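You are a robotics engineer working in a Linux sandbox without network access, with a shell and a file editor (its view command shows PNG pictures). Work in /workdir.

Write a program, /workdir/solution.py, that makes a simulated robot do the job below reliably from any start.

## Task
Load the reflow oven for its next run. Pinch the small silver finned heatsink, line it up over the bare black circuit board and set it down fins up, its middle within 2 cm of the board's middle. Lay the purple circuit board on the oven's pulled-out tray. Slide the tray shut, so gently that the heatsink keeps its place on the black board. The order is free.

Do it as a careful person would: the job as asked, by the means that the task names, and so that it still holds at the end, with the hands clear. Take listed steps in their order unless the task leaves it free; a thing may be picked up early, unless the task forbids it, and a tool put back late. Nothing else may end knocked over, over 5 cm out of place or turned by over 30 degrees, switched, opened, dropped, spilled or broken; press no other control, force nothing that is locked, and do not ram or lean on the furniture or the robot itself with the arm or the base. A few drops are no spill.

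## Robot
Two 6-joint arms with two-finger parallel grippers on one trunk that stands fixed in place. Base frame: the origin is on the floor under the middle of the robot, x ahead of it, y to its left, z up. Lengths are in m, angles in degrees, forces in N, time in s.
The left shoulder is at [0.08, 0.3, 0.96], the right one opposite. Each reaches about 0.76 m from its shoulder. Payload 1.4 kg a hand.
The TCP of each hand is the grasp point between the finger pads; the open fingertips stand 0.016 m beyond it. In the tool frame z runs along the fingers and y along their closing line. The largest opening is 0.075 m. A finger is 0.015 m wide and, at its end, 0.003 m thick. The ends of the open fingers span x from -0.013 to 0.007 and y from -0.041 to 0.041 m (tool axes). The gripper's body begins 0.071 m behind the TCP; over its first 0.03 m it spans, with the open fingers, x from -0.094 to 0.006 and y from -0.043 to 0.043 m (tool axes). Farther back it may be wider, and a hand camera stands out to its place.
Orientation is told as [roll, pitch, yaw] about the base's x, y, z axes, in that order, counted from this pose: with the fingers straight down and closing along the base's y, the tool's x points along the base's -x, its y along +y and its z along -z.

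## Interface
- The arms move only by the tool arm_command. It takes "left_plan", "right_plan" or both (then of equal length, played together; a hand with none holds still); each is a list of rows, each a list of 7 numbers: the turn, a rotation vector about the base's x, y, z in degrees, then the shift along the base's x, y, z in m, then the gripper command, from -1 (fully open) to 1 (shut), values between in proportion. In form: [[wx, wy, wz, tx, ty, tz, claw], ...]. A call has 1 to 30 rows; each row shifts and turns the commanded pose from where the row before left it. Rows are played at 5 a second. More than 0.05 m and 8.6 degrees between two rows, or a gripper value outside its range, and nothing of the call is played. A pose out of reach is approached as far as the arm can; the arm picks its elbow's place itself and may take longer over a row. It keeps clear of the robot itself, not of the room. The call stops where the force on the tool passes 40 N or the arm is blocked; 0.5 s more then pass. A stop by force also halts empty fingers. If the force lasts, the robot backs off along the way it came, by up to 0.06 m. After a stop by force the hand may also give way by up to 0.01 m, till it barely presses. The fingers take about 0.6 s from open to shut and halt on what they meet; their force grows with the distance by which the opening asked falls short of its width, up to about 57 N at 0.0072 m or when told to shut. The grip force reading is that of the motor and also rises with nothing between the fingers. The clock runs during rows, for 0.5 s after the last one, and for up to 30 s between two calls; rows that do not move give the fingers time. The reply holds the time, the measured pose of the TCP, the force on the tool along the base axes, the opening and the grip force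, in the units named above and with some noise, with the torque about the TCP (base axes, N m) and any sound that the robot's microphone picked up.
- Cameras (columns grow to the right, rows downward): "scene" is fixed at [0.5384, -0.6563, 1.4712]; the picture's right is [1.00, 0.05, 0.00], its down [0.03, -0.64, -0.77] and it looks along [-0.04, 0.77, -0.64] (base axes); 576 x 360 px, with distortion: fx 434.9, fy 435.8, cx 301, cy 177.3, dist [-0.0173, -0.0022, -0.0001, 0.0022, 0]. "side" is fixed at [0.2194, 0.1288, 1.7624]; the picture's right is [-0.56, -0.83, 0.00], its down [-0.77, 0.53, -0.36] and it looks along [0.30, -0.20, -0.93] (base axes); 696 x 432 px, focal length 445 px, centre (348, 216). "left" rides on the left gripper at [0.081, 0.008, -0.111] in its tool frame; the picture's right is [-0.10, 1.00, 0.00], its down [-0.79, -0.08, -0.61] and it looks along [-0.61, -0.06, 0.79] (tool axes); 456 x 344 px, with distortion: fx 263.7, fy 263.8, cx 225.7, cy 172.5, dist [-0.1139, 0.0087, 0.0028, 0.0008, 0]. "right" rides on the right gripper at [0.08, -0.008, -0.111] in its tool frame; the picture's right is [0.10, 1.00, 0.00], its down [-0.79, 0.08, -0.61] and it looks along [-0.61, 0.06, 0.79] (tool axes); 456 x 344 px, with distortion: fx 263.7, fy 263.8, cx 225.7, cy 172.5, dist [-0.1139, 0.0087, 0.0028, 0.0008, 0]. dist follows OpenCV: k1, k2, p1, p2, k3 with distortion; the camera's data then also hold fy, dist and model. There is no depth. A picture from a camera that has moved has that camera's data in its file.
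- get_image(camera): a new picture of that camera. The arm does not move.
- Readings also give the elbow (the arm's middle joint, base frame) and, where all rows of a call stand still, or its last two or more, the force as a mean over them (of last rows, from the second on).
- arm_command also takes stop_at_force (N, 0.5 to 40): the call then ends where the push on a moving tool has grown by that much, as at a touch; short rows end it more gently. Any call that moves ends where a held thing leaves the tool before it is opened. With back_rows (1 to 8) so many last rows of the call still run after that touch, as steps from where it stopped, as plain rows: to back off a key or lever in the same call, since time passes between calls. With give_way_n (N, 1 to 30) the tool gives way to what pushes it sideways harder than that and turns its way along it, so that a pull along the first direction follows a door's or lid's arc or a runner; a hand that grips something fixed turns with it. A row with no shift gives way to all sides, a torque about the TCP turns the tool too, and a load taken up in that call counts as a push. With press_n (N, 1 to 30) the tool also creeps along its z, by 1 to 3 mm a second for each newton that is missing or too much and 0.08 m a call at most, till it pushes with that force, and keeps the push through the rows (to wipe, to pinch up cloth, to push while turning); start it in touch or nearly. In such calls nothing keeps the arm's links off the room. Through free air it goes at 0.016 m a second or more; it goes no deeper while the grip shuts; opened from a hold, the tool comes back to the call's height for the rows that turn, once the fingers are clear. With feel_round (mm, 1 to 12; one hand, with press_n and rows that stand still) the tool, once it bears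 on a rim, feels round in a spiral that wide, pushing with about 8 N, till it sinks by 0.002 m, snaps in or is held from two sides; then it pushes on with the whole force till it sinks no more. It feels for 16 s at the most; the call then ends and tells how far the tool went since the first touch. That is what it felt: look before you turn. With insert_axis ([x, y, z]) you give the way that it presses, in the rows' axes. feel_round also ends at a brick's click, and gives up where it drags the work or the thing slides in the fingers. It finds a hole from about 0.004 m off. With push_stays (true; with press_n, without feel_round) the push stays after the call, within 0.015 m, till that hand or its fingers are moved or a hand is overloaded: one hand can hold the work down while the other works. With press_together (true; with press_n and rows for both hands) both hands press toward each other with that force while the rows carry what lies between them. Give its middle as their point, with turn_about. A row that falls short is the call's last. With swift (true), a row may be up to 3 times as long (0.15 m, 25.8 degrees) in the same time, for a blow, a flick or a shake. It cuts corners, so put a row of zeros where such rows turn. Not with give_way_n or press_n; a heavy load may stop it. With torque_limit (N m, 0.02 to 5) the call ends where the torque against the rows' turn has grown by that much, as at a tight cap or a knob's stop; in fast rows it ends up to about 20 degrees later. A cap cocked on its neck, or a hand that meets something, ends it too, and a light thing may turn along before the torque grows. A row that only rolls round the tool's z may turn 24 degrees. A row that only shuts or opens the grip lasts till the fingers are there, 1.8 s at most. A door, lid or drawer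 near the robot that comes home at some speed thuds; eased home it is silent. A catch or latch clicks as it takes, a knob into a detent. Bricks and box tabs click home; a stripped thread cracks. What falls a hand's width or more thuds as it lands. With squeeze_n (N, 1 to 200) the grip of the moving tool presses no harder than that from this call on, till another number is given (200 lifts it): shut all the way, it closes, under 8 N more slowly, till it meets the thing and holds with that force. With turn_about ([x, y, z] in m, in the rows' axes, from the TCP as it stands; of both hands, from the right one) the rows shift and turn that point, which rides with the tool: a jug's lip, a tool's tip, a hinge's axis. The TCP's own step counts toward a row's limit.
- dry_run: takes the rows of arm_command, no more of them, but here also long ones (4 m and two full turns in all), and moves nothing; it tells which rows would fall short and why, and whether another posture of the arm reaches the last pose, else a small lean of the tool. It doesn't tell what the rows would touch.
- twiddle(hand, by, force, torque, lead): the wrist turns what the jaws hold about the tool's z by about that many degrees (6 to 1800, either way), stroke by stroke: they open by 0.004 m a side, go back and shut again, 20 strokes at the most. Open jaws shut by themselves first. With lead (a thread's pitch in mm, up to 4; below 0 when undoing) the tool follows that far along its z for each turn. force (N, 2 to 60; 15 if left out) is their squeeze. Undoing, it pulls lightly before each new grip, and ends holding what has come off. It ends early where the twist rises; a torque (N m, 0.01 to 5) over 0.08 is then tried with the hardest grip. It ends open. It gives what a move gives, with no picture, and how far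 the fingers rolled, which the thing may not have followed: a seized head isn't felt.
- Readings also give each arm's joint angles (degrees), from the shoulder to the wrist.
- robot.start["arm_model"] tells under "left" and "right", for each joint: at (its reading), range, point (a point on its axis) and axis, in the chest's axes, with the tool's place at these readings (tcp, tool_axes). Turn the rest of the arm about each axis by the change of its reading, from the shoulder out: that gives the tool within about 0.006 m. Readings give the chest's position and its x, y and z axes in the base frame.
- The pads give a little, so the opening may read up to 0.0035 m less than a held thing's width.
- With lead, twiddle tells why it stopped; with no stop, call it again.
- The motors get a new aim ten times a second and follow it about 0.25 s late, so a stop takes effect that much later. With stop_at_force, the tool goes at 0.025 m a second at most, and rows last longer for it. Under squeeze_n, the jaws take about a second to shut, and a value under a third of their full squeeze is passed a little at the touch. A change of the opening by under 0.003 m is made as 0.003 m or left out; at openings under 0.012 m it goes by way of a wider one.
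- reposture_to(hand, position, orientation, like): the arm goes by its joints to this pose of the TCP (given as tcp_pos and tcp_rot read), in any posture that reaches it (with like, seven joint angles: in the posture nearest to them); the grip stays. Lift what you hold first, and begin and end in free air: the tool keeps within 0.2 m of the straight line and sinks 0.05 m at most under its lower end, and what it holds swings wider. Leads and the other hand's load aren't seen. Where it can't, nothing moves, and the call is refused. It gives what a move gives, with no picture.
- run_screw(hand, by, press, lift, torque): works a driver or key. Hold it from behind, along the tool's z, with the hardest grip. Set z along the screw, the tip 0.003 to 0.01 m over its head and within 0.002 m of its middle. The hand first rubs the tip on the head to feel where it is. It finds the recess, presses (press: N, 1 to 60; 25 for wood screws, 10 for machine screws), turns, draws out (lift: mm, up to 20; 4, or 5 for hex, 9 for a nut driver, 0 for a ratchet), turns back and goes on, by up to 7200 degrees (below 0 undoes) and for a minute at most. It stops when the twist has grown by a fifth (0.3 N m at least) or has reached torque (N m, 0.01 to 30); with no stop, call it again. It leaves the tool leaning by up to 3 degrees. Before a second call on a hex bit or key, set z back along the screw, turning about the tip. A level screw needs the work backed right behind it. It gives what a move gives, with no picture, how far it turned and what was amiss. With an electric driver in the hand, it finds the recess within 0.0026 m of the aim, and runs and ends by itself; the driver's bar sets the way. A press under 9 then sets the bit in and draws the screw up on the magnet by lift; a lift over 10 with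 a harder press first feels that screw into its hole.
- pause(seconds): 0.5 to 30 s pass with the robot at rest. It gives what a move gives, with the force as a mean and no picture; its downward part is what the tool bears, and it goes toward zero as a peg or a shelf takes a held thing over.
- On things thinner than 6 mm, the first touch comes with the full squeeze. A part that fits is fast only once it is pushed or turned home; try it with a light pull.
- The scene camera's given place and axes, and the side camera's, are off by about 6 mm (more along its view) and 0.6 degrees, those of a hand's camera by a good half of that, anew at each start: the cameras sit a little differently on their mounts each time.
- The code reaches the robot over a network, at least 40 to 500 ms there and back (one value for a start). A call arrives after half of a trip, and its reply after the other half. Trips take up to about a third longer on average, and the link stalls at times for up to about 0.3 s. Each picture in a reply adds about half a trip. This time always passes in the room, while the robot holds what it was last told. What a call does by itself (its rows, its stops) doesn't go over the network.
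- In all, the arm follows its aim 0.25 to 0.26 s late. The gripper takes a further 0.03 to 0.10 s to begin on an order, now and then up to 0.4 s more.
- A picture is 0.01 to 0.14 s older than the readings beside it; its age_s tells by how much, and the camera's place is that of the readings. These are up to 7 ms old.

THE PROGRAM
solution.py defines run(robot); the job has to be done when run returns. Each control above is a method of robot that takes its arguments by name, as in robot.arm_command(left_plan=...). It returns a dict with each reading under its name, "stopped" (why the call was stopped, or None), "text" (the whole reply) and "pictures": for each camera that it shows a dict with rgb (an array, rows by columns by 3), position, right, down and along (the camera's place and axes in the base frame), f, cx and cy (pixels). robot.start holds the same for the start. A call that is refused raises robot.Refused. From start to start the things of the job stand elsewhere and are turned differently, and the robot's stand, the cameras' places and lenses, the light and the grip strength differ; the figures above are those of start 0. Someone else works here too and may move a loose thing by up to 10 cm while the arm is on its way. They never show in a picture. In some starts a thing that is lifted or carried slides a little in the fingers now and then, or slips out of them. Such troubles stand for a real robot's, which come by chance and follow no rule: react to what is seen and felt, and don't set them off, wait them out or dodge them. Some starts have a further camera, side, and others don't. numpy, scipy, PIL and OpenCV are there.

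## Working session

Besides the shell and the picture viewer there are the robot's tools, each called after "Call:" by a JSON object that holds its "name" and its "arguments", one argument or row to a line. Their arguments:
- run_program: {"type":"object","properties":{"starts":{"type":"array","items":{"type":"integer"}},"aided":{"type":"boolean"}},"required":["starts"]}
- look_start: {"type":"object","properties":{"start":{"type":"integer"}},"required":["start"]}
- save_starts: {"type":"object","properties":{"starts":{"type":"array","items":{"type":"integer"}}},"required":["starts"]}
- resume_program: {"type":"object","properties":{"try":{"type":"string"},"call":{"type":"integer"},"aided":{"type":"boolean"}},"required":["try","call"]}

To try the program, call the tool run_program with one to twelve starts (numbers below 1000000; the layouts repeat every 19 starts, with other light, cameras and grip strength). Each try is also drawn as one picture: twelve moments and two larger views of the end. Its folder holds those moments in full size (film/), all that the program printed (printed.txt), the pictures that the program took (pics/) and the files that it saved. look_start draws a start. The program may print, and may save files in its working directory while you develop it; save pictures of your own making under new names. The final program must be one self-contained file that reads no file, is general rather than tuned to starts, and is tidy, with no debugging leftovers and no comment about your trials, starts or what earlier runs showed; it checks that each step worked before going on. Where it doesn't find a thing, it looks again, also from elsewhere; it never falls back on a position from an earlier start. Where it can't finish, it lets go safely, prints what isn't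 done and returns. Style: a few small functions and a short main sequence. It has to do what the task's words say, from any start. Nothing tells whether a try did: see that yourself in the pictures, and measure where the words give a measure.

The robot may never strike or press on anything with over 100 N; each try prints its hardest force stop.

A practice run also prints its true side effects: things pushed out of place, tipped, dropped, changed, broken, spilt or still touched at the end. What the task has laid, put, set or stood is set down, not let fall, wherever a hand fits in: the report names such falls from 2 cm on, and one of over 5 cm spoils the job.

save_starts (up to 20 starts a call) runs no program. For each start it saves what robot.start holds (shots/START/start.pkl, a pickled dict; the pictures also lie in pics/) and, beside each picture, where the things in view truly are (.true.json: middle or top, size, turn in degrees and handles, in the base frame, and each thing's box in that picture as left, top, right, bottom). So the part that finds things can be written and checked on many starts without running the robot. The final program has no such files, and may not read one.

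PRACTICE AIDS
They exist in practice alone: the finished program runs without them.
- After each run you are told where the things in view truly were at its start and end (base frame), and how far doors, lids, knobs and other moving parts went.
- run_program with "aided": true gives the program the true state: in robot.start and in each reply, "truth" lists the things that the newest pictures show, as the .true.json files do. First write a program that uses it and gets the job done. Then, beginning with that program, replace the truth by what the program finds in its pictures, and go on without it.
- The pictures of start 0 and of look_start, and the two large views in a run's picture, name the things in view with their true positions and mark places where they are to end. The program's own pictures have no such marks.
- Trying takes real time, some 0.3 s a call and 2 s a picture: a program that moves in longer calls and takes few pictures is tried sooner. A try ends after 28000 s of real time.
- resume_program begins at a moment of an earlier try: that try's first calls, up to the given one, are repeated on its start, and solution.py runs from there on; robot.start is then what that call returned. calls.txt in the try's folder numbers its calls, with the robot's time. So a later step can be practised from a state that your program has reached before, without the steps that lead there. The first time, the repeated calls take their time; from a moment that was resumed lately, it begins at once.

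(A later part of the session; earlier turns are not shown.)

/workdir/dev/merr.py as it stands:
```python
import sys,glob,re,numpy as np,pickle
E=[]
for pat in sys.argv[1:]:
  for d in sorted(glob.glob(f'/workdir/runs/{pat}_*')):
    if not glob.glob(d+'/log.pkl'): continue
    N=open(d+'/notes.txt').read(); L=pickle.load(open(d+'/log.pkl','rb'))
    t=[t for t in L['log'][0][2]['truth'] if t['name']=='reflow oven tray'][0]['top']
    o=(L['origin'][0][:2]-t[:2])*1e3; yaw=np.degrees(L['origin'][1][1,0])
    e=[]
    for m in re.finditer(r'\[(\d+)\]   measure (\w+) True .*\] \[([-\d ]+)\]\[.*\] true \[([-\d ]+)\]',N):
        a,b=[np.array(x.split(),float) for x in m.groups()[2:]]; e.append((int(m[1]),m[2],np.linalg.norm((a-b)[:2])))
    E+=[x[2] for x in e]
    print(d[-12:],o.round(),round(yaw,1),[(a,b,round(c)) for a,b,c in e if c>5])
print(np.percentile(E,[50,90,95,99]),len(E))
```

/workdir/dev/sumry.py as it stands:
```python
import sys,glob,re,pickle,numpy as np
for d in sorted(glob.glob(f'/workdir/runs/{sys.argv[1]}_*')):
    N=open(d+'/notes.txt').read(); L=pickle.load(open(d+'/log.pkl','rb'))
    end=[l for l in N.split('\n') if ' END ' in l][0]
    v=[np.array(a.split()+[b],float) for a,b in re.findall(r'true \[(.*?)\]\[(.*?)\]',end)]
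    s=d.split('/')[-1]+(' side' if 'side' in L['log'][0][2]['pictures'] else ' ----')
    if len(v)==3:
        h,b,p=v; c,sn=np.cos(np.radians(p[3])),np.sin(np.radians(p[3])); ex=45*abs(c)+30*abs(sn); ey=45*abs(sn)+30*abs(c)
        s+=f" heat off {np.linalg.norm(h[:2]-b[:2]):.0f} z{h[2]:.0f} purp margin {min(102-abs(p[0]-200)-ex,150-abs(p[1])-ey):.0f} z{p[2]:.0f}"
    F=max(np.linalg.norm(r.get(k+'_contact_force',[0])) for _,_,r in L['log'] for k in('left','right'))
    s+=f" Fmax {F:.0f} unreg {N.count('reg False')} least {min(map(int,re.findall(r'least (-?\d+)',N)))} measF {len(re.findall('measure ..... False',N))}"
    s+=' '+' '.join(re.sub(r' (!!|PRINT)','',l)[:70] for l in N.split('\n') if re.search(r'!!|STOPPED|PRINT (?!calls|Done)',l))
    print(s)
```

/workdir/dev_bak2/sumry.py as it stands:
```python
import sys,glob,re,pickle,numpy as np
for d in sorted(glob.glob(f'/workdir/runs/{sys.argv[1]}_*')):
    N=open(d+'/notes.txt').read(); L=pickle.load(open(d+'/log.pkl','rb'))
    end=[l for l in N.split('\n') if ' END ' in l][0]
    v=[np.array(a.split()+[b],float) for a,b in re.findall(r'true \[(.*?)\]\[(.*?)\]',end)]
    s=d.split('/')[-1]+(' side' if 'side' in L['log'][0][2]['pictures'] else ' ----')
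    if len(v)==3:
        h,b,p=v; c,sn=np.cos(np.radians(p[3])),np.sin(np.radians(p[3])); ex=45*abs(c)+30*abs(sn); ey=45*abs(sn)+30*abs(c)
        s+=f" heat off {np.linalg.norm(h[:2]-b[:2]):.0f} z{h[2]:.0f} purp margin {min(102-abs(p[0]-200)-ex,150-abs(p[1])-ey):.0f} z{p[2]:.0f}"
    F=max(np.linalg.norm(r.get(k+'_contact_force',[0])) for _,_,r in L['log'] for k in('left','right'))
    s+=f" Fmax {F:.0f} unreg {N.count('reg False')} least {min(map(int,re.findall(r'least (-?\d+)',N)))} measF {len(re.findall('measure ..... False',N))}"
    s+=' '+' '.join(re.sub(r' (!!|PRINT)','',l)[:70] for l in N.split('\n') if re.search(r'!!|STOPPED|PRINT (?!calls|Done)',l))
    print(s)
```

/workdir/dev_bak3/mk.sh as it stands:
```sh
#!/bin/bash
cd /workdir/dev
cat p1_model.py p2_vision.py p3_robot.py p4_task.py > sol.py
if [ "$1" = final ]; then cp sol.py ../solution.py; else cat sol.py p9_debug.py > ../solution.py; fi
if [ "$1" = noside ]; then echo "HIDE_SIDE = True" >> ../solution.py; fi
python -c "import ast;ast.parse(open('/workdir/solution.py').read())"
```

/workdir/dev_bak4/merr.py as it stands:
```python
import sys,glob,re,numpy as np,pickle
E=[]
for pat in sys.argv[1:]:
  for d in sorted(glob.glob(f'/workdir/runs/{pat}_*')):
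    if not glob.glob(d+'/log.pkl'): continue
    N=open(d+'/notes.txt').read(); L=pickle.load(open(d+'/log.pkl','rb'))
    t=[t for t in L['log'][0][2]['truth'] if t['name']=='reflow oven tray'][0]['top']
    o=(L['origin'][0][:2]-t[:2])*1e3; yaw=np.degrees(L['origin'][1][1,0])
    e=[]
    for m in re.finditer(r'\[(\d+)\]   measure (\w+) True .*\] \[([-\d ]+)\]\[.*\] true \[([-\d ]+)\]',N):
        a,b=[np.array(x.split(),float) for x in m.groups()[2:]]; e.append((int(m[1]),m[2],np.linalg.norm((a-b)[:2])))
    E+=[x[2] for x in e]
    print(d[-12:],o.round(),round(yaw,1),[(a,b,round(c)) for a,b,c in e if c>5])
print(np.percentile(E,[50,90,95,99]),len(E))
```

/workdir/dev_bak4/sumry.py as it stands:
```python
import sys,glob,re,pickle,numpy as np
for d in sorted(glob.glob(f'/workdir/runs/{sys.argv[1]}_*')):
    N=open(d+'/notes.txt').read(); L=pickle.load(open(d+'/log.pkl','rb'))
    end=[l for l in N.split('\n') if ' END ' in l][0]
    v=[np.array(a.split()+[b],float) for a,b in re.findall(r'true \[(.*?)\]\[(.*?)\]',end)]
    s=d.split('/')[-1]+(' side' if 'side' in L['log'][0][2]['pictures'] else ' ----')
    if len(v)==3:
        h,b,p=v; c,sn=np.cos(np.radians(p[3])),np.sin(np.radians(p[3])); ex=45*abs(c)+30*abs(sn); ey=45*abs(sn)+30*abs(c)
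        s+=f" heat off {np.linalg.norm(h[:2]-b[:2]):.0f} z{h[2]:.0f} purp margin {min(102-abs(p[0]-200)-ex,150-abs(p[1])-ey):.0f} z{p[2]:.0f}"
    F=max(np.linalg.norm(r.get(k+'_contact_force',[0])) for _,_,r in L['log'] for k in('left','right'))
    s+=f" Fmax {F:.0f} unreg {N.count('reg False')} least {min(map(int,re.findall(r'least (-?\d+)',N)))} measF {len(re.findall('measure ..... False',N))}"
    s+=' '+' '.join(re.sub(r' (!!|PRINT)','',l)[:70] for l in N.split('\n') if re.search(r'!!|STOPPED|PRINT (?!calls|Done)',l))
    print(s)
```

```bash
cd /workdir/dev && python sumry.py 037 | cut -c1-330; python merr.py 037 | tail -20 | cut -c1-200
```

```text
037_start404 side heat off 3 z899 purp margin 27 z893 Fmax 25 unreg 0 least 10 measF 6 [27] Looking again: the purple board is not where it seemed to be. [315] heard thud
037_start410 side heat off 2 z899 purp margin 19 z893 Fmax 19 unreg 0 least 16 measF 2 
037_start411 side heat off 4 z899 purp margin 39 z893 Fmax 23 unreg 0 least 13 measF 3 [108] Looking again: the fingers did not get down beside the heatsink. [229] heard thud [335] Not done: the tray is not shut.
037_start412 side heat off 4 z899 purp margin 29 z893 Fmax 23 unreg 0 least 8 measF 4 [96] Looking again: the heatsink is not where it seemed to be.
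037_start413 side heat off 9 z899 purp margin 25 z893 Fmax 23 unreg 0 least 12 measF 1 
037_start414 side heat off 5 z899 purp margin 30 z893 Fmax 26 unreg 0 least 12 measF 3 
037_start415 side heat off 11 z899 purp margin 24 z893 Fmax 20 unreg 0 least 6 measF 4 [123] STOPPED stopped in row 4 (right hand): the held thing left the t [123] Looking again: the right arm was stopped: stopped in row 4 (righ [123] While putting it back: the heatsink slipped out of the fingers.
037_start416 side heat off 10 z899 purp margin 32 z893 Fmax 23 unreg 0 least 17 measF 2 [29] Looking again: the purple board is not where it seemed to be.
037_start418 side heat off 1 z899 purp margin 29 z893 Fmax 23 unreg 0 least 7 measF 4 [302] heard thud
037_start423 side heat off 10 z899 purp margin 20 z893 Fmax 25 unreg 0 least 4 measF 1 
037_start404 [-0.  6.] -1.9 [(63, 'purpl', 7)]
037_start410 [-7.  6.] -0.3 []
037_start411 [4. 1.] 0.8 []
037_start412 [10. 22.] 0.3 []
037_start413 [-2. -1.] -0.7 []
037_start414 [ 4. -7.] 0.4 []
037_start415 [ -4. -12.] -0.2 []
037_start416 [ 1. -1.] 0.2 []
037_start418 [6. 2.] -0.1 []
037_start423 [6. 2.] 0.5 []
[1.41421356 3.60555128 4.0984845  5.27331263] 85
```

```bash
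cd /workdir/dev && cat mk.sh && wc -l p*.py && cat p4_task.py
```

```text
#!/bin/bash
cd /workdir/dev
cat p1_model.py p2_vision.py p3_robot.py p4_task.py > sol.py
if [ "$1" = final ]; then grep -v '# DEBUG' sol.py > ../solution.py; else cat sol.py p9_debug.py > ../solution.py; fi
if [ "$1" = noside ]; then echo "HIDE_SIDE = True" >> ../solution.py; fi
python -c "import ast;ast.parse(open('/workdir/solution.py').read())"
  197 p1_model.py
  365 p2_vision.py
  275 p3_robot.py
  591 p4_task.py
   87 p9_debug.py
   14 patches.py
   27 pre_fric.py
   25 pre_probe.py
   14 pre_resume.py
   13 pre_shut.py
    9 pre_side.py
   14 pre_stop.py
   18 pre_under.py
   32 pt.py
   14 push.py
 1695 total


# ---------------------------------------------------------------- finding things

BENCH_ZONE = (-0.2, 0.1), (-0.55, 0.55)


def top_mark(box, gap, step):
    low, high, tint = box
    return mark((low[0], high[0]), (low[1], high[1]), high[2], tint, gap, step)


def find_cell(robot):
    """Finds the oven with its pulled-out tray in a fixed camera; lifts the hands out of the way if need be."""
    marks = [top_mark(box, 0.008, 0.025) for box in (PANEL, TRAY, LANDMARKS[0], LANDMARKS[2])]
    pictures = robot.start["pictures"]
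    for _ in range(3):
        views = [View(pictures[name], *camera_pose(pictures[name])) for name in FIXED_CAMERAS if name in pictures]
        origin, quality = search(views, marks, ((0.35, 0.8), (-0.35, 0.35)), 0, np.arange(-12, 13, 3.0), pitch=0.01)[0]
        if quality > 0.35:
            return Cell(robot, origin)
        rows = [[0, 0, 0, -0.005, 0, 0.02, -1]] * 4
        robot.arm_command(left_plan=rows, right_plan=rows)
        pictures = {name: robot.get_image(camera=name)["pictures"][name] for name in pictures}
    return None


def survey(cell):
    """Parks the hands, notes how far the drawer has slid in, and returns the views of all cameras."""
    for hand in cell.hands:
        hand.park()
    near = [hand.look() for hand in cell.hands]
    views = cell.look() + [view for view in near if view.registered]
    marks = [mark((-0.158, -0.146), (-0.06, 0.06), 0.9, DARK, 0.004), top_mark(PANEL, 0.004, 0.02)]
    place, quality = search(views, marks, ((0, TRAVEL), (0, 0)), 0, np.array([0, 0.5]), LANDMARKS)[0]
    if quality > 0.3 and abs(place[0] - cell.slid) > 0.005:
        cell.slid = np.clip(place[0], 0, TRAVEL)
    return views


def sightings(cell, part, views):
    """Where on the tray or the bench the views seem to show the part, as (place, match), the best first."""
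    (low, high), level = cell.tray(), TRAY_Z + (part.base.size[2] if part.base else 0)
    zones = [(np.c_[low + 0.012, high - 0.012], level)] + [(BENCH_ZONE, BENCH_Z)] * bool(part.grips)
    taken = [cell.purple] if part is not cell.purple and cell.purple.place is not None else []
    found = [(place, quality - 0.1 * part.missed(place)) for zone in zones
             for place, quality in search(views, part.marks, *zone, part.yaws, cell.fixtures())
             if all(other.distance(place[:3]) > 0.005 for other in taken)
             and box_distance(place[None, :3] + [0, 0, 0.012], LANDMARKS[:3]) > 0]
    return sorted(found, key=lambda sighting: -sighting[1])


def locate(cell, part, views):
    """Notes the part's place if the views show it clearly; tells whether they do, and the likeliest places."""
    found = sightings(cell, part, views)
    clear = bool(found) and found[0][1] >= part.clear
    if clear:
        part.place = found[0][0]
    return clear, [place for place, _ in found[:2]]


def measure(hand, part, view, lead=None):
    """Measures the part from close by, near a lead or else near its known place; tells whether it is there."""
    near, play = (part.place, 0.003) if lead is None else (lead, 0.03)
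    fixtures, (x, y, level, expected_yaw) = hand.cell.fixtures(), near
    zone = (x - 0.025, x + 0.025), (y - 0.025, y + 0.025)
    guesses = [near, search([view], part.marks, zone, level, part.yaws, fixtures)[0][0]]
    fits = [(*view.measure(part.details, guess, fixtures), guess[3]) for guess in guesses]
    middle, turn, quality, yaw = fits[0] if fits[0][2] > max(fits[1][2] - 0.1, part.proof) else fits[1]
    if quality < part.proof:
        hand.poor_views.append(view.eye)
        return False
    spot = hand.align(middle, turn, view.eye, np.array([x, y, level + part.details[0][0]]), play)
    turned = (yaw + np.degrees(turn[2]) - expected_yaw + part.period / 2) % part.period - part.period / 2
    part.place = np.r_[spot, level, expected_yaw + turned]
    return True


def confirm(hand, part):
    """Measures the part from where the hand is; gives up the step if it is not there."""
    if not measure(hand, part, hand.look()):
        part.misses.append(part.place)
        raise Setback(f"the {part.name} is not where it seemed to be")


def in_sight(points):
    """Tool-frame points as the hand's camera sees them: tangents across, and away from the fingers."""
    local = (points - EYE) @ EYE_AXES
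    return local[..., :2] / np.maximum(local[..., 2:], 1e-3)


def viewpoint(hand, points, near, weight=4, abeam=(0, 0, 0)):
    """A pose, not far from a given one, from which the hand's camera looks down on the points; and its cost.

    The line of sight is best square to the direction abeam.
    """
    target, held = points.mean(0), in_sight(np.vstack([hand.load, [0, 0, 0]]))

    def cost(free):
        poses = np.c_[free, np.zeros(len(free))]
        axes = tool_axes(poses)
        eyes = poses[:, :3] + axes @ EYE
        seen = in_sight((points - poses[:, None, :3]) @ axes)
        lost = (((seen > held.min(0) - 0.04) & (seen < held.max(0) + 0.04)).all(-1)
                | (abs(seen - (0, 0.33)) > (0.7, 0.23)).any(-1)
                | hidden(points + 0 * eyes[:, None], eyes[:, None] - (0, 0, 0.01), hand.cell.fixtures())).mean(1)
        span = np.linalg.norm(target - eyes, axis=1)
        depression = np.degrees(np.arcsin((eyes[:, 2] - target[2]) / span))
        tried = sum(np.exp(-((eyes - eye) ** 2).sum(1) / 0.05 ** 2) for eye in hand.poor_views)
        return (3 * risk(hand.gaps(poses, hand.opening), 0.009) + 4 * lost + 20 * lost ** 3 + 2 * tried
                + (((seen.mean(1) - (0, 0.3)) / (0.5, 0.3)) ** 2).sum(1) + (np.maximum(42 - depression, 0) / 15) ** 2
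                + (15 * (span - 0.2)) ** 2 + 4 * ((target - eyes) @ abeam / span) ** 2 + weight * stride(poses - near)
                + 25 * (poses[:, 2] - TRAY_Z - 0.05).clip(0) * bool(len(hand.load)))

    low, high = np.r_[target + [-0.3, -0.3, 0.05], -110, 0], np.r_[target + [0.1, 0.3, 0.3], 110, 60]
    best, least = optimise(cost, low, high, 1200, 14, [near[:5] + [0, 0, 0.03, 0, -10]])
    return np.r_[best, 0], least


def bring(hand, pose):
    """Takes one hand to a pose, with the other out of its way."""
    for other in hand.cell.hands:
        if other is not hand:
            other.park()
    hand.travel(pose)


def close_look(cell, part, place):
    """Looks at a place with the better placed hand; returns that hand and its view."""
    points = place[:3] + grid((-0.035, 0, 0.035), (-0.035, 0, 0.035), (0.01,))
    abeam = turn_z(part.grain, place[3])
    options = [(*viewpoint(hand, points, hand.pose, 0.5, abeam), hand) for hand in cell.hands]
    pose, _, hand = min(options, key=lambda option: option[1])
    bring(hand, pose)
    return hand, hand.look()


def find(cell, part, views):
    """Finds the part in the given views; looks from close by if they leave doubt, or if it may be on its base."""
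    clear, leads = locate(cell, part, views)
    if clear and (part.base is None or part.place[2] < TRAY_Z):
        return
    leads = [part.place] * 2 * (part.place is not None) + leads
    spots = [(0, y, TRAY_Z, 0) for y in (-0.07, 0.07)]
    if part.grips:
        spots += [(x, y, BENCH_Z, 0) for x, y in grid((-0.13, -0.02), (-0.4, -0.24, 0.24, 0.4))]
        spots += [(-0.01, y, BENCH_Z, 0) for y in (-0.14, 0.14)]
    leads += sorted(np.array(spots), key=lambda spot: sum(np.linalg.norm(spot[:2] - lead[:2]) for lead in leads))
    for count, lead in enumerate(leads):
        hand, view = close_look(cell, part, lead)
        hints = sightings(cell, part, [view])[:2]
        if any(measure(hand, part, view, place) for place in [lead] + [place for place, _ in hints]):
            return
        for place, quality in hints[:1]:
            fresh = all(np.linalg.norm(place[:3] - other[:3]) > 0.02 for other in leads[:count + 1])
            if fresh and quality > 0.6 * part.clear and len(leads) < 20:
                leads.insert(count + 1, place)
    raise Setback(f"the {part.name} is nowhere to be seen")


# ---------------------------------------------------------------- planning a transfer

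def margin(cell, part, places, base):
    """How much room for error the places leave: to the middle of a base part, or else as a free spot on the tray."""
    if base is not None:
        return 0.02 - np.linalg.norm(places[..., :2] - base.place[:2], axis=-1) - 2 * (places[..., 2] < TRAY_Z)
    points, (low, high) = part.points(places, (9, 7, 1)), cell.tray()
    inside = np.minimum(points[..., :2] - low, high - points[..., :2]).min(-1)
    apart = [other.distance(points) for other in cell.parts if other is not part and other.place is not None]
    return np.min([inside, *apart], 0).min(-1) - 2 * (places[..., 2] < TRAY_Z)


@dataclass
class Transfer:
    """How a hand takes a part and sets it down, on a base part or else on a free spot of the tray.

    The settings are, for the pick: skew to the grip's heading, pinch offset, pitch, slant of the approach;
    and for setting down: x and y from the goal's middle, the hand's yaw, added pitch, roll, slant of the retreat.
    """
    hand: Hand
    part: Part
    grip: Grip
    base: Part
    settings: np.ndarray = None
    cost: float = np.inf
    ROOM = 0.003

    def landing(self, places, offset, yaw, pitch, roll, slant):
        """The pose in which the hand holds the part at its place, and the pose above from which it gets there."""
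        poses = np.stack(np.broadcast_arrays(0.0, 0.0, 0.0, wrap(yaw), pitch, roll), -1)
        axes, back = tool_axes(poses), turn_z([-1, 0, 0], places[..., 3] + self.grip.heading)
        pinch = places[..., :3] + turn_z(self.grip.point, places[..., 3]) + back * offset[..., None]
        poses[..., :2] = (pinch - axes @ PINCH)[..., :2]
        poses[..., 2] = places[..., 2] + self.grip.height - (axes[..., 2, :] @ fingertips(0).T).min(-1)
        above = poses.copy()
        above[..., :3] += 0.04 * (back * slant[..., None] + [0, 0, 1])
        return poses, above

    def pick_poses(self, settings):
        skew, offset, pitch, slant = settings.T[:4]
        place = self.part.place
        return self.landing(place, offset, place[3] + self.grip.heading + skew, pitch, 0, slant)

    def places(self, settings):
        middle = self.base.place[:3] + [0, 0, self.base.size[2]] if self.base else np.array([0, 0, TRAY_Z])
        x, y, yaw = settings.T[4:7]
        return np.stack(np.broadcast_arrays(middle[0] + x, middle[1] + y, middle[2], yaw - self.grip.heading), -1)

    def put_poses(self, settings):
        _, offset, pitch, _, _, _, yaw, nod, roll, slant = settings.T
        return self.landing(self.places(settings), offset, yaw, pitch + nod, roll, slant)

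    def gaps(self, poses, opening):
        """The hand's clearances at a landing, above it and half way between."""
        return np.concatenate(self.hand.gaps(np.linspace(*poses, 3), opening, [self.part], True), -1)

    def pick_cost(self, settings):
        skew, offset, pitch, slant = settings.T[:4]
        return (risk(self.gaps(self.pick_poses(settings), self.grip.opening)) + 0.3 * (skew / 15) ** 2
                + 0.15 * (offset / self.grip.play) ** 4 + 0.2 * (pitch / 50) ** 2 + 0.05 * slant
                + 0.3 * self.grip.tries ** 2)

    def put_cost(self, settings):
        places, (nod, roll, slant) = self.places(settings), settings.T[7:]
        room = margin(self.hand.cell, self.part, places, self.base)
        poses = self.put_poses(settings)
        cost = risk(self.gaps(poses, self.grip.release)) + risk(room[:, None] - 0.009)
        if self.base:       # best square to the base
            cost += 0.1 * np.sin(np.radians(2 * (places[:, 3] - self.base.place[3]))) ** 2
        return cost + 0.4 * (nod / 10) ** 2 + 0.4 * (roll / 6) ** 2 + 0.05 * slant

    def plan(self):
        """Chooses all settings, or with the part in hand those for setting it down."""
        x, y = (0.01, 0.01) if self.base else (0.065, 0.115)
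        low = np.array([-15, 0, 0, 0, -x, -y, -130, -10, -6, 0])
        high = np.array([15, 1.5 * self.grip.play, 58, 1, x, y, 130, 10, 6, 1])
        if len(self.hand.load):
            low[:4] = high[:4] = self.settings[:4]

            def cost(settings):
                return self.put_cost(settings) + 2 * stride(self.put_poses(settings)[1] - self.hand.pose)
            self.settings, _ = optimise(cost, low, high, 600, 10, [self.settings])
        else:
            self.settings, self.cost = optimise(lambda s: self.pick_cost(s) + self.put_cost(s), low, high, 600, 16)
        return self

    def can_pick(self, room=0):
        return self.gaps(self.pick_poses(self.settings), self.grip.opening).min() > room

    def can_put(self):
        room = margin(self.hand.cell, self.part, self.places(self.settings), self.base)
        return room > 0.006 and self.gaps(self.put_poses(self.settings), self.grip.release).min() > 0


class Tug(Transfer):
    """A scant pinch on whatever can be reached of the part, good only for sliding it into the open.

    The settings are the x and y of the lowest fingertip from the part's middle, and the hand's yaw, pitch and roll.
    """
    ROOM, ROLL = 0.0005, 0

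    def pick_poses(self, settings):
        poses = np.insert(settings, 2, self.grip.height, -1) + shifted(*self.part.place[:3])
        axes = tool_axes(poses)
        tips = fingertips(self.grip.opening) @ np.swapaxes(axes, -1, -2)
        poses[..., :3] -= np.take_along_axis(tips, tips[..., 2:].argmin(-2)[..., None], -2)[..., 0, :]
        above = poses.copy()
        above[..., :3] -= 0.04 * axes[..., 2]
        return poses, above

    def catch(self, poses):
        """How far the hand could fall short of these poses before the part would be squeezed out of the fingers."""
        points = self.part.ridge_points()
        outline, between, _ = finger_gaps(points, poses, self.grip.opening)
        across = tool_axes(poses)[..., 1] @ points.T
        bite = np.where(between > 0, -outline, -0.1)
        first_met = [(side * across + 0.4 * bite + 5 * bite.clip(None, 0)).argmax(-1)[..., None] for side in (-1, 1)]
        return np.take_along_axis(bite, np.concatenate(first_met, -1), -1).min(-1) + 0.1 * bite.max(-1) - 0.002

    def gaps(self, poses, opening):
        """The least clearance of the hand, and more exactly that of the fingers from the ridges and the tray."""
        (pose, above), place = poses, self.part.place
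        hand = self.hand.gaps(np.array([pose, above, pose + self.shift]), opening, [self.part, UNDER_RIM], True)
        rim = grid(np.arange(-0.1, 0.1, 0.004), np.sign(place[1]) * np.linspace(0.132, 0.15, 4), [TRAY[0][2]])
        points = np.vstack([self.part.ridge_points(), rim])
        fingers = finger_gaps(points, np.array([pose, 0.7 * pose + 0.3 * above]), opening)
        return np.stack([hand.min((0, -1)) + 0.002, fingers.max(0).min((0, -1))], -1)

    def plan(self):
        def cost(settings):
            poses = self.pick_poses(settings)
            return risk(np.c_[self.gaps(poses, self.grip.opening), self.catch(poses[0])], 0.003)

        self.shift, limits = way_out(self.hand.cell, self.part), np.array([0.08, 0.08, 130, 55, self.ROLL])
        self.settings, self.cost = optimise(cost, limits * [-1, -1, -1, 0, -1], limits, 2000, 16)
        return self

    def can_put(self):
        return self.catch(self.pick_poses(self.settings)[0]) > 0.001


class Hook(Tug):
    """The back of one open finger, set behind a ridge of the part: it reaches farther under the tray than a pinch."""
    ROLL = 45

    def catch(self, poses):
        """How deep the finger would cut into a ridge on the first stretch of its way."""
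        outline, between, behind = finger_gaps(self.part.ridge_points(), poses + self.shift / 4, self.grip.opening)
        return -np.max([outline + 0.003, between - 0.004, behind], 0).min(-1)


def way_out(cell, part):
    """The shift that takes the part into the open without leaving the bench or the tray that it lies on."""
    shifts = np.pad(turn_z([0.045, 0, 0], np.arange(0, 360, 15)), ((0, 0), (0, 3)))
    places = part.place + np.linspace(0, 1, 4)[:, None] * shifts[:, None, :4]
    if part.place[2] >= TRAY_Z:
        room = margin(cell, part, places, None)
        return shifts[(risk(room, 0.03) + risk(room)).argmin()]
    points = part.points(places, (5, 5, 1)).reshape(len(shifts), -1, 3) + [0, 0, 0.02]
    return shifts[(risk(cell.distance(points, [part]), 0.02) + risk(points[..., 0] + 0.19)).argmin()]


def choose_transfer(cell, part):
    """The safest transfer to where the part belongs; failing that, one to a place from which it can get there."""
    hands = [hand for hand in cell.hands if hand.side * part.place[1] > -0.16]
    direct = [[(Transfer, grip, goal) for grip in part.grips] for goal in dict.fromkeys([part.base, None])]
    scant = [(kind, Grip((0, 0, 0), 0, 0, opening, 0.004, 0), None)
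             for kind, opening in ((Tug, 0.028), (Tug, 0.046), (Tug, 0.064), (Hook, MAX_OPENING))]
    for ways in direct + [scant]:
        options = [kind(hand, part, grip, goal).plan() for hand in hands for kind, grip, goal in ways]
        options = [option for option in options if option.can_pick(option.ROOM) and option.can_put()]
        if options:
            return min(options, key=lambda option: option.cost)
    part.misses.append(part.place)
    raise Setback(f"no hand can get at the {part.name}")


# ---------------------------------------------------------------- the steps of the job

DOWN, UP, INWARD, OUTWARD = (0, 0, -1), (0, 0, 1), (1, 0, 0), (-1, 0, 0)


def approach(cell, part):
    """Brings open fingers over the part, checked from close by, and returns the transfer to be made."""
    unconfirmed = None
    for _ in range(4):
        transfer, planned = choose_transfer(cell, part), part.place
        hand = transfer.hand
        bring(hand, viewpoint(hand, part.points(planned), transfer.pick_poses(transfer.settings)[1])[0])
        confirm(hand, part)
        if stride(part.place - planned) > 0.03 or not transfer.can_pick():
            continue
        seen = part.place
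        hand.set_opening(transfer.grip.opening)
        hand.travel(transfer.pick_poses(transfer.settings)[1])
        if measure(hand, part, hand.look()):
            if stride(part.place - seen) < 0.025:
                return transfer
        elif unconfirmed is not None and stride(seen - unconfirmed) < 0.015:
            return transfer     # it lay still in between: the view from here is merely too flat
        unconfirmed = seen
        hand.set_opening(MAX_OPENING)
    raise Setback(f"the {part.name} does not stay where it was seen")


def lower(hand, pose, above, depth):
    """Lowers the hand from above to a pose, and up to depth beyond it unless it touches; returns what is left."""
    hand.reach(above)
    hand.move(0.6 * (pose - above), 0.05)
    strain = hand.creep(pose + shifted(0, 0, 0.005), DOWN, 0.018)
    if strain < 0.006:
        strain = hand.creep(pose - shifted(0, 0, depth), DOWN, 0.006)
    if strain > 0.004:
        hand.move(shifted(0, 0, strain), 0.05)
    return hand.tcp[2] - pose[2]


def rise(hand, height):
    hand.creep(hand.pose + shifted(0, 0, height), UP, 0.04, 0.008, 0.03)


def lift(hand, part):
    """Lifts the held part a little, draws it out from under whatever overhangs it, and lifts it clear."""
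    rise(hand, 0.008)
    shifts = grid(*[np.linspace(-0.05, 0.05, 21)] * 2, *[[0]] * 4)
    poses = hand.pose + shifts[:, None] + np.linspace(0, shifted(0, 0, 0.036), 4)
    over_edge = np.maximum(BENCH[0][0] + 0.03 - part.place[0] - shifts[:, 0], 0)
    cost = risk(hand.gaps(poses, hand.opening, [part])).sum(1) + (stride(shifts) / 0.02) ** 2 + 300 * over_edge
    part.place = part.place + shifts[cost.argmin(), :4]
    for pose in poses[cost.argmin(), [0, 2, 3]]:
        hand.reach(pose, 0.004)


def draw_out(tug):
    """Takes a scant hold of the part, slides it into the open and lets go."""
    hand, part = tug.hand, tug.part
    pose, above = tug.pick_poses(tug.settings)
    hand.reach(above, 0.002)
    hand.creep(pose, tool_axes(pose)[:, 2], 0.015)
    hand.move(shifted(0, 0, hand.creep(pose - shifted(0, 0, 0.01), DOWN, 0.005)), 0.05)
    if not isinstance(tug, Hook):
        hand.set_opening(0, squeeze_n=20)
    hand.creep(hand.pose + tug.shift, tug.shift[:3] / stride(tug.shift), 0.035, step=0.005, speed=0.02)
    part.place = part.place + tug.shift[:4]
    hand.set_opening(tug.grip.opening)
    hand.reach(hand.pose + above - pose, 0.005)
    hand.set_opening(MAX_OPENING)


def pick(transfer):
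    """Pinches the part and lifts it."""
    hand, part = transfer.hand, transfer.part
    transfer.grip.tries += 1
    if lower(hand, *transfer.pick_poses(transfer.settings), 0.001) > 0.006:
        raise Setback(f"the fingers did not get down beside the {part.name}")
    hand.set_opening(0, squeeze_n=30)
    if abs(hand.opening - transfer.grip.width) > 0.005:
        raise Setback(f"the fingers closed to {hand.opening:.3f} m, not on the {part.name}")
    square = transfer.pick_poses(transfer.settings * np.r_[0, np.ones(9)])[0]
    hand.load = (part.points(part.place, (4, 3, 2)) - square[:3]) @ tool_axes(square)
    lift(hand, part)
    check_hold(transfer)


def check_hold(transfer):
    if transfer.hand.opening < transfer.grip.width - 0.006:
        transfer.hand.load = NO_LOAD
        raise Setback(f"the {transfer.part.name} slipped out of the fingers")


def set_down(transfer, pose, above):
    """Lowers the part from above till it bears, lets go and withdraws the way it came."""
    hand = transfer.hand
    if lower(hand, pose, above, 0.015) > 0.02:
        raise Setback(f"the {transfer.part.name} met something on its way down")
    check_hold(transfer)
    hand.load = NO_LOAD
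    hand.set_opening(transfer.grip.release)
    rise(hand, 0.008)
    hand.reach(hand.pose + 0.8 * (above - pose), 0.005)
    hand.set_opening(MAX_OPENING)


def carry(cell, transfer, pose):
    """Carries the part to a pose and takes bearings from the black board; tells whether it was measured."""
    hand = transfer.hand
    hand.travel(pose, [transfer.part], 0.07)
    check_hold(transfer)
    if measure(hand, cell.black, hand.look()):
        return True
    locate(cell, cell.black, cell.look())
    return False


def put(cell, transfer):
    """Carries the part to the tray, lines it up and sets it down."""
    hand, part, black = transfer.hand, transfer.part, cell.black
    for _ in range(3):
        for _ in range(2 if transfer.base else 0):
            above = transfer.put_poses(transfer.settings)[1]
            if carry(cell, transfer, viewpoint(hand, black.points(black.place), above)[0]):
                break
        if not transfer.plan().can_put():
            raise Setback(f"there is no room to set the {part.name} down")
        planned = black.place
        carry(cell, transfer, transfer.put_poses(transfer.settings)[1])
        if np.linalg.norm(black.place[:2] - planned[:2]) < 0.01:
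            set_down(transfer, *transfer.put_poses(transfer.settings))
            part.place = transfer.places(transfer.settings)
            return
    raise Setback(f"the place for the {part.name} keeps changing")


def recover(cell, transfer):
    """Puts back whatever is still held, opens the fingers and lifts the hands clear."""
    if transfer and len(transfer.hand.load):
        try:
            check_hold(transfer)
            pose, above = transfer.pick_poses(transfer.settings)
            transfer.hand.travel(above, [transfer.part], 0.07)
            set_down(transfer, pose, above)
        except Setback as setback:
            print(f"While putting it back: {setback}.")
    for hand in cell.hands:
        if len(hand.load):
            hand.creep(hand.pose - shifted(0, 0, 0.15), DOWN, 0.018)
            hand.load = NO_LOAD
        if hand.claw > -1:
            hand.set_opening(min(hand.opening + 0.02, MAX_OPENING))
            rise(hand, 0.035)
            hand.set_opening(MAX_OPENING)


def misplaced(cell, room):
    """Looks at everything afresh; returns the parts that do not lie where they belong with this much room."""
    views = survey(cell)
    find(cell, cell.purple, views)
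    find(cell, cell.heatsink, views)
    covered = cell.black.place is not None and margin(cell, cell.heatsink, cell.heatsink.place, cell.black) > -0.04
    (locate if covered else find)(cell, cell.black, views)
    return [part for part in (cell.purple, cell.heatsink) if margin(cell, part, part.place, part.base) < room]


def load_tray(cell):
    """Moves one part after the other till both are seen in place; returns those that are not."""
    transfer, parts = None, [cell.purple, cell.heatsink]
    for room in [0.005] * 8 + [0.002] * 6:
        try:
            recover(cell, transfer)
            parts = misplaced(cell, room)
            if not parts:
                break
            transfer = approach(cell, min(parts, key=lambda part: len(part.misses) // 2))
            if isinstance(transfer, Tug):
                draw_out(transfer)
            else:
                pick(transfer)
                put(cell, transfer)
        except Setback as setback:
            print(f"Looking again: {setback}.")
    with suppress(Setback):
        recover(cell, transfer)
    return parts


def push_poses(settings, slid):
    """Poses with the fingertips on the panel of a drawer that has slid so far, for settings of y, z, yaw and pitch."""
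    y, z, yaw, pitch = settings.T
    poses = np.stack(np.broadcast_arrays(PANEL[0][0] + slid, y, z, yaw, pitch, 0), -1)
    poses[..., :3] -= tool_axes(poses) @ [-0.003, 0, 0.019]
    return poses


def plan_push(cell, hand):
    """The settings with which the hand best pushes the panel beside its handle, and their cost."""
    start, mirror = cell.slid, np.array([hand.side, 1, hand.side, 1])

    def cost(settings):
        total = (((settings - [0.1, 0.945, -10, 80]) / [0.05, 0.02, 30, 10]) ** 2).sum(1)
        for cell.slid in (TRAVEL, start - 0.04):
            total += risk(hand.gaps(push_poses(mirror * settings, cell.slid), 0, cell.parts, True))
        cell.slid = start
        return total

    settings, least = optimise(cost, (0.085, 0.92, -40, 50), (0.14, 0.95, 20, 85), 300, 8)
    return mirror * settings, least


def push_tray(cell, hand, settings):
    """Pushes the panel slowly with closed fingers, and eases it home till it goes no farther."""
    bring(hand, push_poses(settings, cell.slid - 0.04))
    hand.look()
    hand.set_opening(0, squeeze_n=10)
    for part in cell.parts:     # they ride in with the tray
        part.place = None
    try:
        hand.reach(push_poses(settings, cell.slid - 0.02))
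        hand.creep(push_poses(settings, TRAVEL - 0.017), INWARD, 0.04, step=0.01, speed=0.025, leeway=0.02)
        hand.creep(push_poses(settings, TRAVEL + 0.06), INWARD, 0.005, step=0.003, speed=0.003, leeway=0.02)
        cell.slid = TRAVEL
    finally:
        hand.creep(hand.pose - shifted(0.04, 0, 0), OUTWARD, 0.15, step=0.015, speed=0.03)


def shut_tray(cell):
    """Shuts the tray and checks that it is home; tells whether it is."""
    for _ in range(4):
        try:
            settings, _, hand = min([(*plan_push(cell, hand), hand) for hand in cell.hands], key=lambda way: way[1])
            push_tray(cell, hand, settings)
        except Setback as setback:
            print(f"Trying again: {setback}.")
        with suppress(Setback):
            survey(cell)
            if cell.slid > TRAVEL - 0.005:
                return True
    return False


def run(robot):
    cell = find_cell(robot)
    if cell is None:
        print("Nothing is done: the oven with its pulled-out tray was not found.")
        return
    undone = [f"the {part.name} is not in place" for part in load_tray(cell)]
    if undone or not shut_tray(cell):
        undone.append("the tray is not shut")
    for hand in cell.hands:
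        with suppress(Setback):
            hand.park()
    print(f"Not done: {'; '.join(undone)}." if undone else "Done: the tray is loaded and shut.")
```

```bash
cd /workdir/dev && tail -n 90 ../runs/037_start411/notes.txt | cut -c1-220
```

```text
[118] travel right [-320 -427 1050][ 0 20  0] off [0 2 1][0 0 0] least 57
[119]   reg True 39 / 0 chi0 [0 0 0] [ 0. -0.  0.] sd [0.7 1.  1.4]
[120]   reg True 31 / 0 chi9 [12  6 -3] [ 1.9 -1.5 -0.2] sd [0.7 1.8 1.4]
[122]   search ? 4 views [0 3 0][0] q0.84 next0.39 
[122]   search purpl 4 views [-16  65 886][-86] q0.71 next0.26 true [-16  64 893][-85]
[122]   search heats 4 views [  43 -112  888][178] q0.59 next0.40 true [-132 -336  861][-23]
[122]   search heats 4 views [-130 -336  850][157] q0.89 next0.48 true [-132 -336  861][-23]
[122]   search black 4 views [  48 -115  886][103] q0.58 next0.37 true [  46 -114  887][101]
[122] plan right heatsink base head 270 [ 0.191  0.006 46.697  0.273 -0.001 -0.001 30.663  5.211 -0.53   0.913] cost 1.65 gaps 16 15
[125] travel right [-146 -361  940][60 33  0] off [ 1 -2 -1][0 0 0] least 52
[126]   reg True 31 / 0 chi2 [-5 -1  5] [-0.   0.4 -0.8] sd [0.6 1.4 0.8]
[126]   measure heats True q0.99 dep37 d20 moved [ 1 -1  0] [ 1.  -0.4] [-131 -336  850][157] true [-132 -336  861][-23]
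[127] opening right 72 -> 72
[130] travel right [-141 -359  913][67 47  0] off [ 0  0 -2][0 0 0] least 27
[131]   reg True 28 / 0 chi1 [1 2 1] [0.5 0.  0.4] sd [0.5 1.9 0.7]
[131]   measure heats True q0.97 dep20 d17 moved [1 1 0] [ 0.5 -0.4] [-132 -337  850][157] true [-132 -336  861][-23]
[136] creep right (0, 0, -1) off [0 1 0][0 0 0] wound 0
[138] creep right (0, 0, -1) off [ 0  0 -1][0 0 0] wound 0
[138] lower right [-138 -350  873][67 47  0] off [ 0  0 -2][0 0 0]
[139] opening right 0 -> 49
[142] creep right (0, 0, 1) off [-4  0  1][ 0 -1  2] wound 0
[144] lift [-140 -350  915][67 46  1] [-132 -337  850][157] true [-139 -335  905][-24]
[157] travel right [  -3 -148  966][31 44  0] off [-1  0  1][0 0 0] least 13
[158]   reg True 17 / 0 chi8 [-2 -9 -7] [-2.8  0.8  0.9] sd [0.5 0.5 0.6]
[158]   measure black True q0.89 dep26 d22 moved [ 2  1 -3] [0.3 0.7] [  47 -114  886][102] true [  46 -114  887][101]
[160] travel right [   1 -142  950][31 51 -1] off [  0  -1 -10][ 0 -1  0] least 29
[161]   reg True 19 / 0 chi6 [-7 -1  0] [-0.8 -0.1  0.1] sd [0.5 0.6 0.7]
[161]   measure black True q0.82 dep17 d20 moved [ 5  2 -4] [-0.5  0.1] [  43 -114  886][101] true [  46 -114  887][101]
[172] creep right (0, 0, -1) off [ 1  1 -2][0 0 0] wound 0
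[175] creep right (0, 0, -1) off [ 2  2 13][0 1 0] wound 7
[176] lower right [  30 -123  910][31 51 -1] off [ 2  1 -2][0 1 0]
[177] opening right 70 -> 71
[180] creep right (0, 0, 1) off [0 0 4][ 0 -1  0] wound 0
[182] opening right 75 -> 75
[185] travel right [-320 -427 1050][ 0 20  0] off [-1  0 -5][ 0 -1  0] least 57
[186]   reg True 40 / 0 chi0 [0 0 0] [ 0. -0.  0.] sd [0.7 1.  1.3]
[187]   reg True 32 / 0 chi8 [10 10  5] [ 3.4 -0.9 -0.4] sd [0.7 1.8 1.4]
[189]   search ? 4 views [0 2 0][0] q0.83 next0.38 
[189]   search purpl 4 views [-16  64 886][-86] q0.71 next0.26 true [-16  64 893][-85]
[189]   search heats 4 views [  49 -108  888][122] q0.71 next0.47 true [  48 -109  899][-59]
[189]   search heats 4 views [ 99 317 850][173] q0.50 next0.49 true [  48 -109  899][-59]
[192] travel right [ -10 -145  990][27 46  0] off [2 1 6][0 1 0] least 57
[193]   reg True 30 / 0 chi12 [ -8 -10   5] [-2.6  2.9  0.6] sd [0.5 0.8 0.5]
[193]   search heats 1 views [  54 -104  888][121] q0.46 next0.46 true [  48 -109  899][-59]
[193]   measure heats True q0.93 dep28 d24 moved [ 3  1 -7] [-0.1  1. ] [  44 -109  888][121] true [  48 -109  899][-59]
[193]   search black 4 views [  48 -115  886][101] q0.43 next0.37 true [  46 -114  887][101]
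[196] travel right [-175 -101  951][ 6 79  0] off [-1 -1 10][0 1 1] least 39
[197]   reg True 30 / 0 chi15 [11  4 -5] [-2.3 -3.6 -0.4] sd [1.5 1.  1.1]
[198] opening right 0 -> 0
[222] creep right (1, 0, 0) off [ 3 -1 10][-1 -1  0] wound 0
[229] !! heard thud
[231] creep right (1, 0, 0) off [-53  -2  11][-1 -2 -1] wound 5
[236] creep right (-1, 0, 0) off [-5  0 -1][0 0 0] wound 0
[239] travel right [-320 -427 1050][ 0 20  0] off [-3 -1 -3][ 0 -1  0] least 57
[240]   reg True 34 / 0 chi0 [0 1 0] [-0.  0. -0.] sd [0.8 1.4 2. ]
[241]   reg True 37 / 0 chi8 [-2  5  8] [ 5.2  1.1 -0.1] sd [0.9 2.4 2.5]
[243]   search ? 4 views [195   4   0][0] q0.59 next0.19 
[248] travel left [ 20 102 951][-5 77  0] off [-2  1 -3][0 0 0] least 24
[249]   reg True 49 / 0 chi5 [ 4  6 -6] [-1.   1.3  1.6] sd [0.5 0.7 0.4]
[250] opening left 0 -> 0
[252] creep left (1, 0, 0) off [-1 -1  0][0 0 0] wound 0
[260] creep left (1, 0, 0) off [-61  -2  -2][ 0 -2  0] wound 7
[264] creep left (-1, 0, 0) off [-2  1 -2][0 0 0] wound 0
[270] travel left [-311  233 1050][ 0 20  0] off [ 0  3 -2][0 0 0] least 42
[271]   reg True 32 / 0 chi8 [-1 -1 14] [ 0.2  0.5 -2.1] sd [0.8 1.8 2.2]
[272]   reg True 40 / 0 chi0 [0 0 0] [-0.  0. -0.] sd [0.8 1.9 2. ]
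[274]   search ? 4 views [195   4   0][0] q0.62 next0.23 
[280] travel left [ 20 102 951][-5 78  0] off [-3  0 -5][0 0 0] least 22
[281]   reg True 50 / 0 chi10 [ -3  -1 -14] [-0.1 -0.6  2.9] sd [0.9 0.8 0.4]
[282] opening left 0 -> 0
[286] creep left (1, 0, 0) off [ 4 -1  1][0 0 0] wound 0
[291] creep left (1, 0, 0) off [-64  -1   1][ 0 -1  0] wound 5
[295] creep left (-1, 0, 0) off [-3  0 -1][0 0 0] wound 0
[300] travel left [-311  233 1050][ 0 20  0] off [ 4 -1  2][ 0  0 -1] least 53
[301]   reg True 33 / 0 chi9 [ 3  0 14] [ 0.1  0.6 -2.9] sd [0.7 1.6 2.3]
[302]   reg True 40 / 0 chi0 [0 0 0] [-0.  0. -0.] sd [0.7 1.8 1.9]
[304]   search ? 4 views [195   4   0][0] q0.62 next0.22 
[309] travel left [ 19 102 951][-5 78  0] off [-2  0 -5][ 0 -1  0] least 22
[310]   reg True 50 / 0 chi8 [ -2   2 -15] [-0.2 -0.8  1.6] sd [0.9 0.8 0.4]
[311] opening left 0 -> 0
[314] creep left (1, 0, 0) off [0 0 0][0 0 0] wound 0
[321] creep left (1, 0, 0) off [-63   0  -2][ 0 -1  0] wound 6
[325] creep left (-1, 0, 0) off [-4  1 -1][0 0 0] wound 0
[331] travel left [-311  233 1050][ 0 20  0] off [1 2 0][0 0 0] least 41
[332]   reg True 33 / 0 chi5 [ 3  0 11] [-0.1  0.5 -1.9] sd [0.8 1.7 2.4]
[333]   reg True 40 / 0 chi0 [0 0 0] [-0. -0. -0.] sd [0.7 1.8 1.8]
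[335]   search ? 4 views [195   0   0][0] q0.62 next0.23 
[335] PRINT Not done: the tray is not shut.
[335] END heats true [ 245 -105  899][-63] black true [ 243 -109  887][98] purpl true [184  64 893][-85]
[335] PRINT calls 335 cpu 72
```

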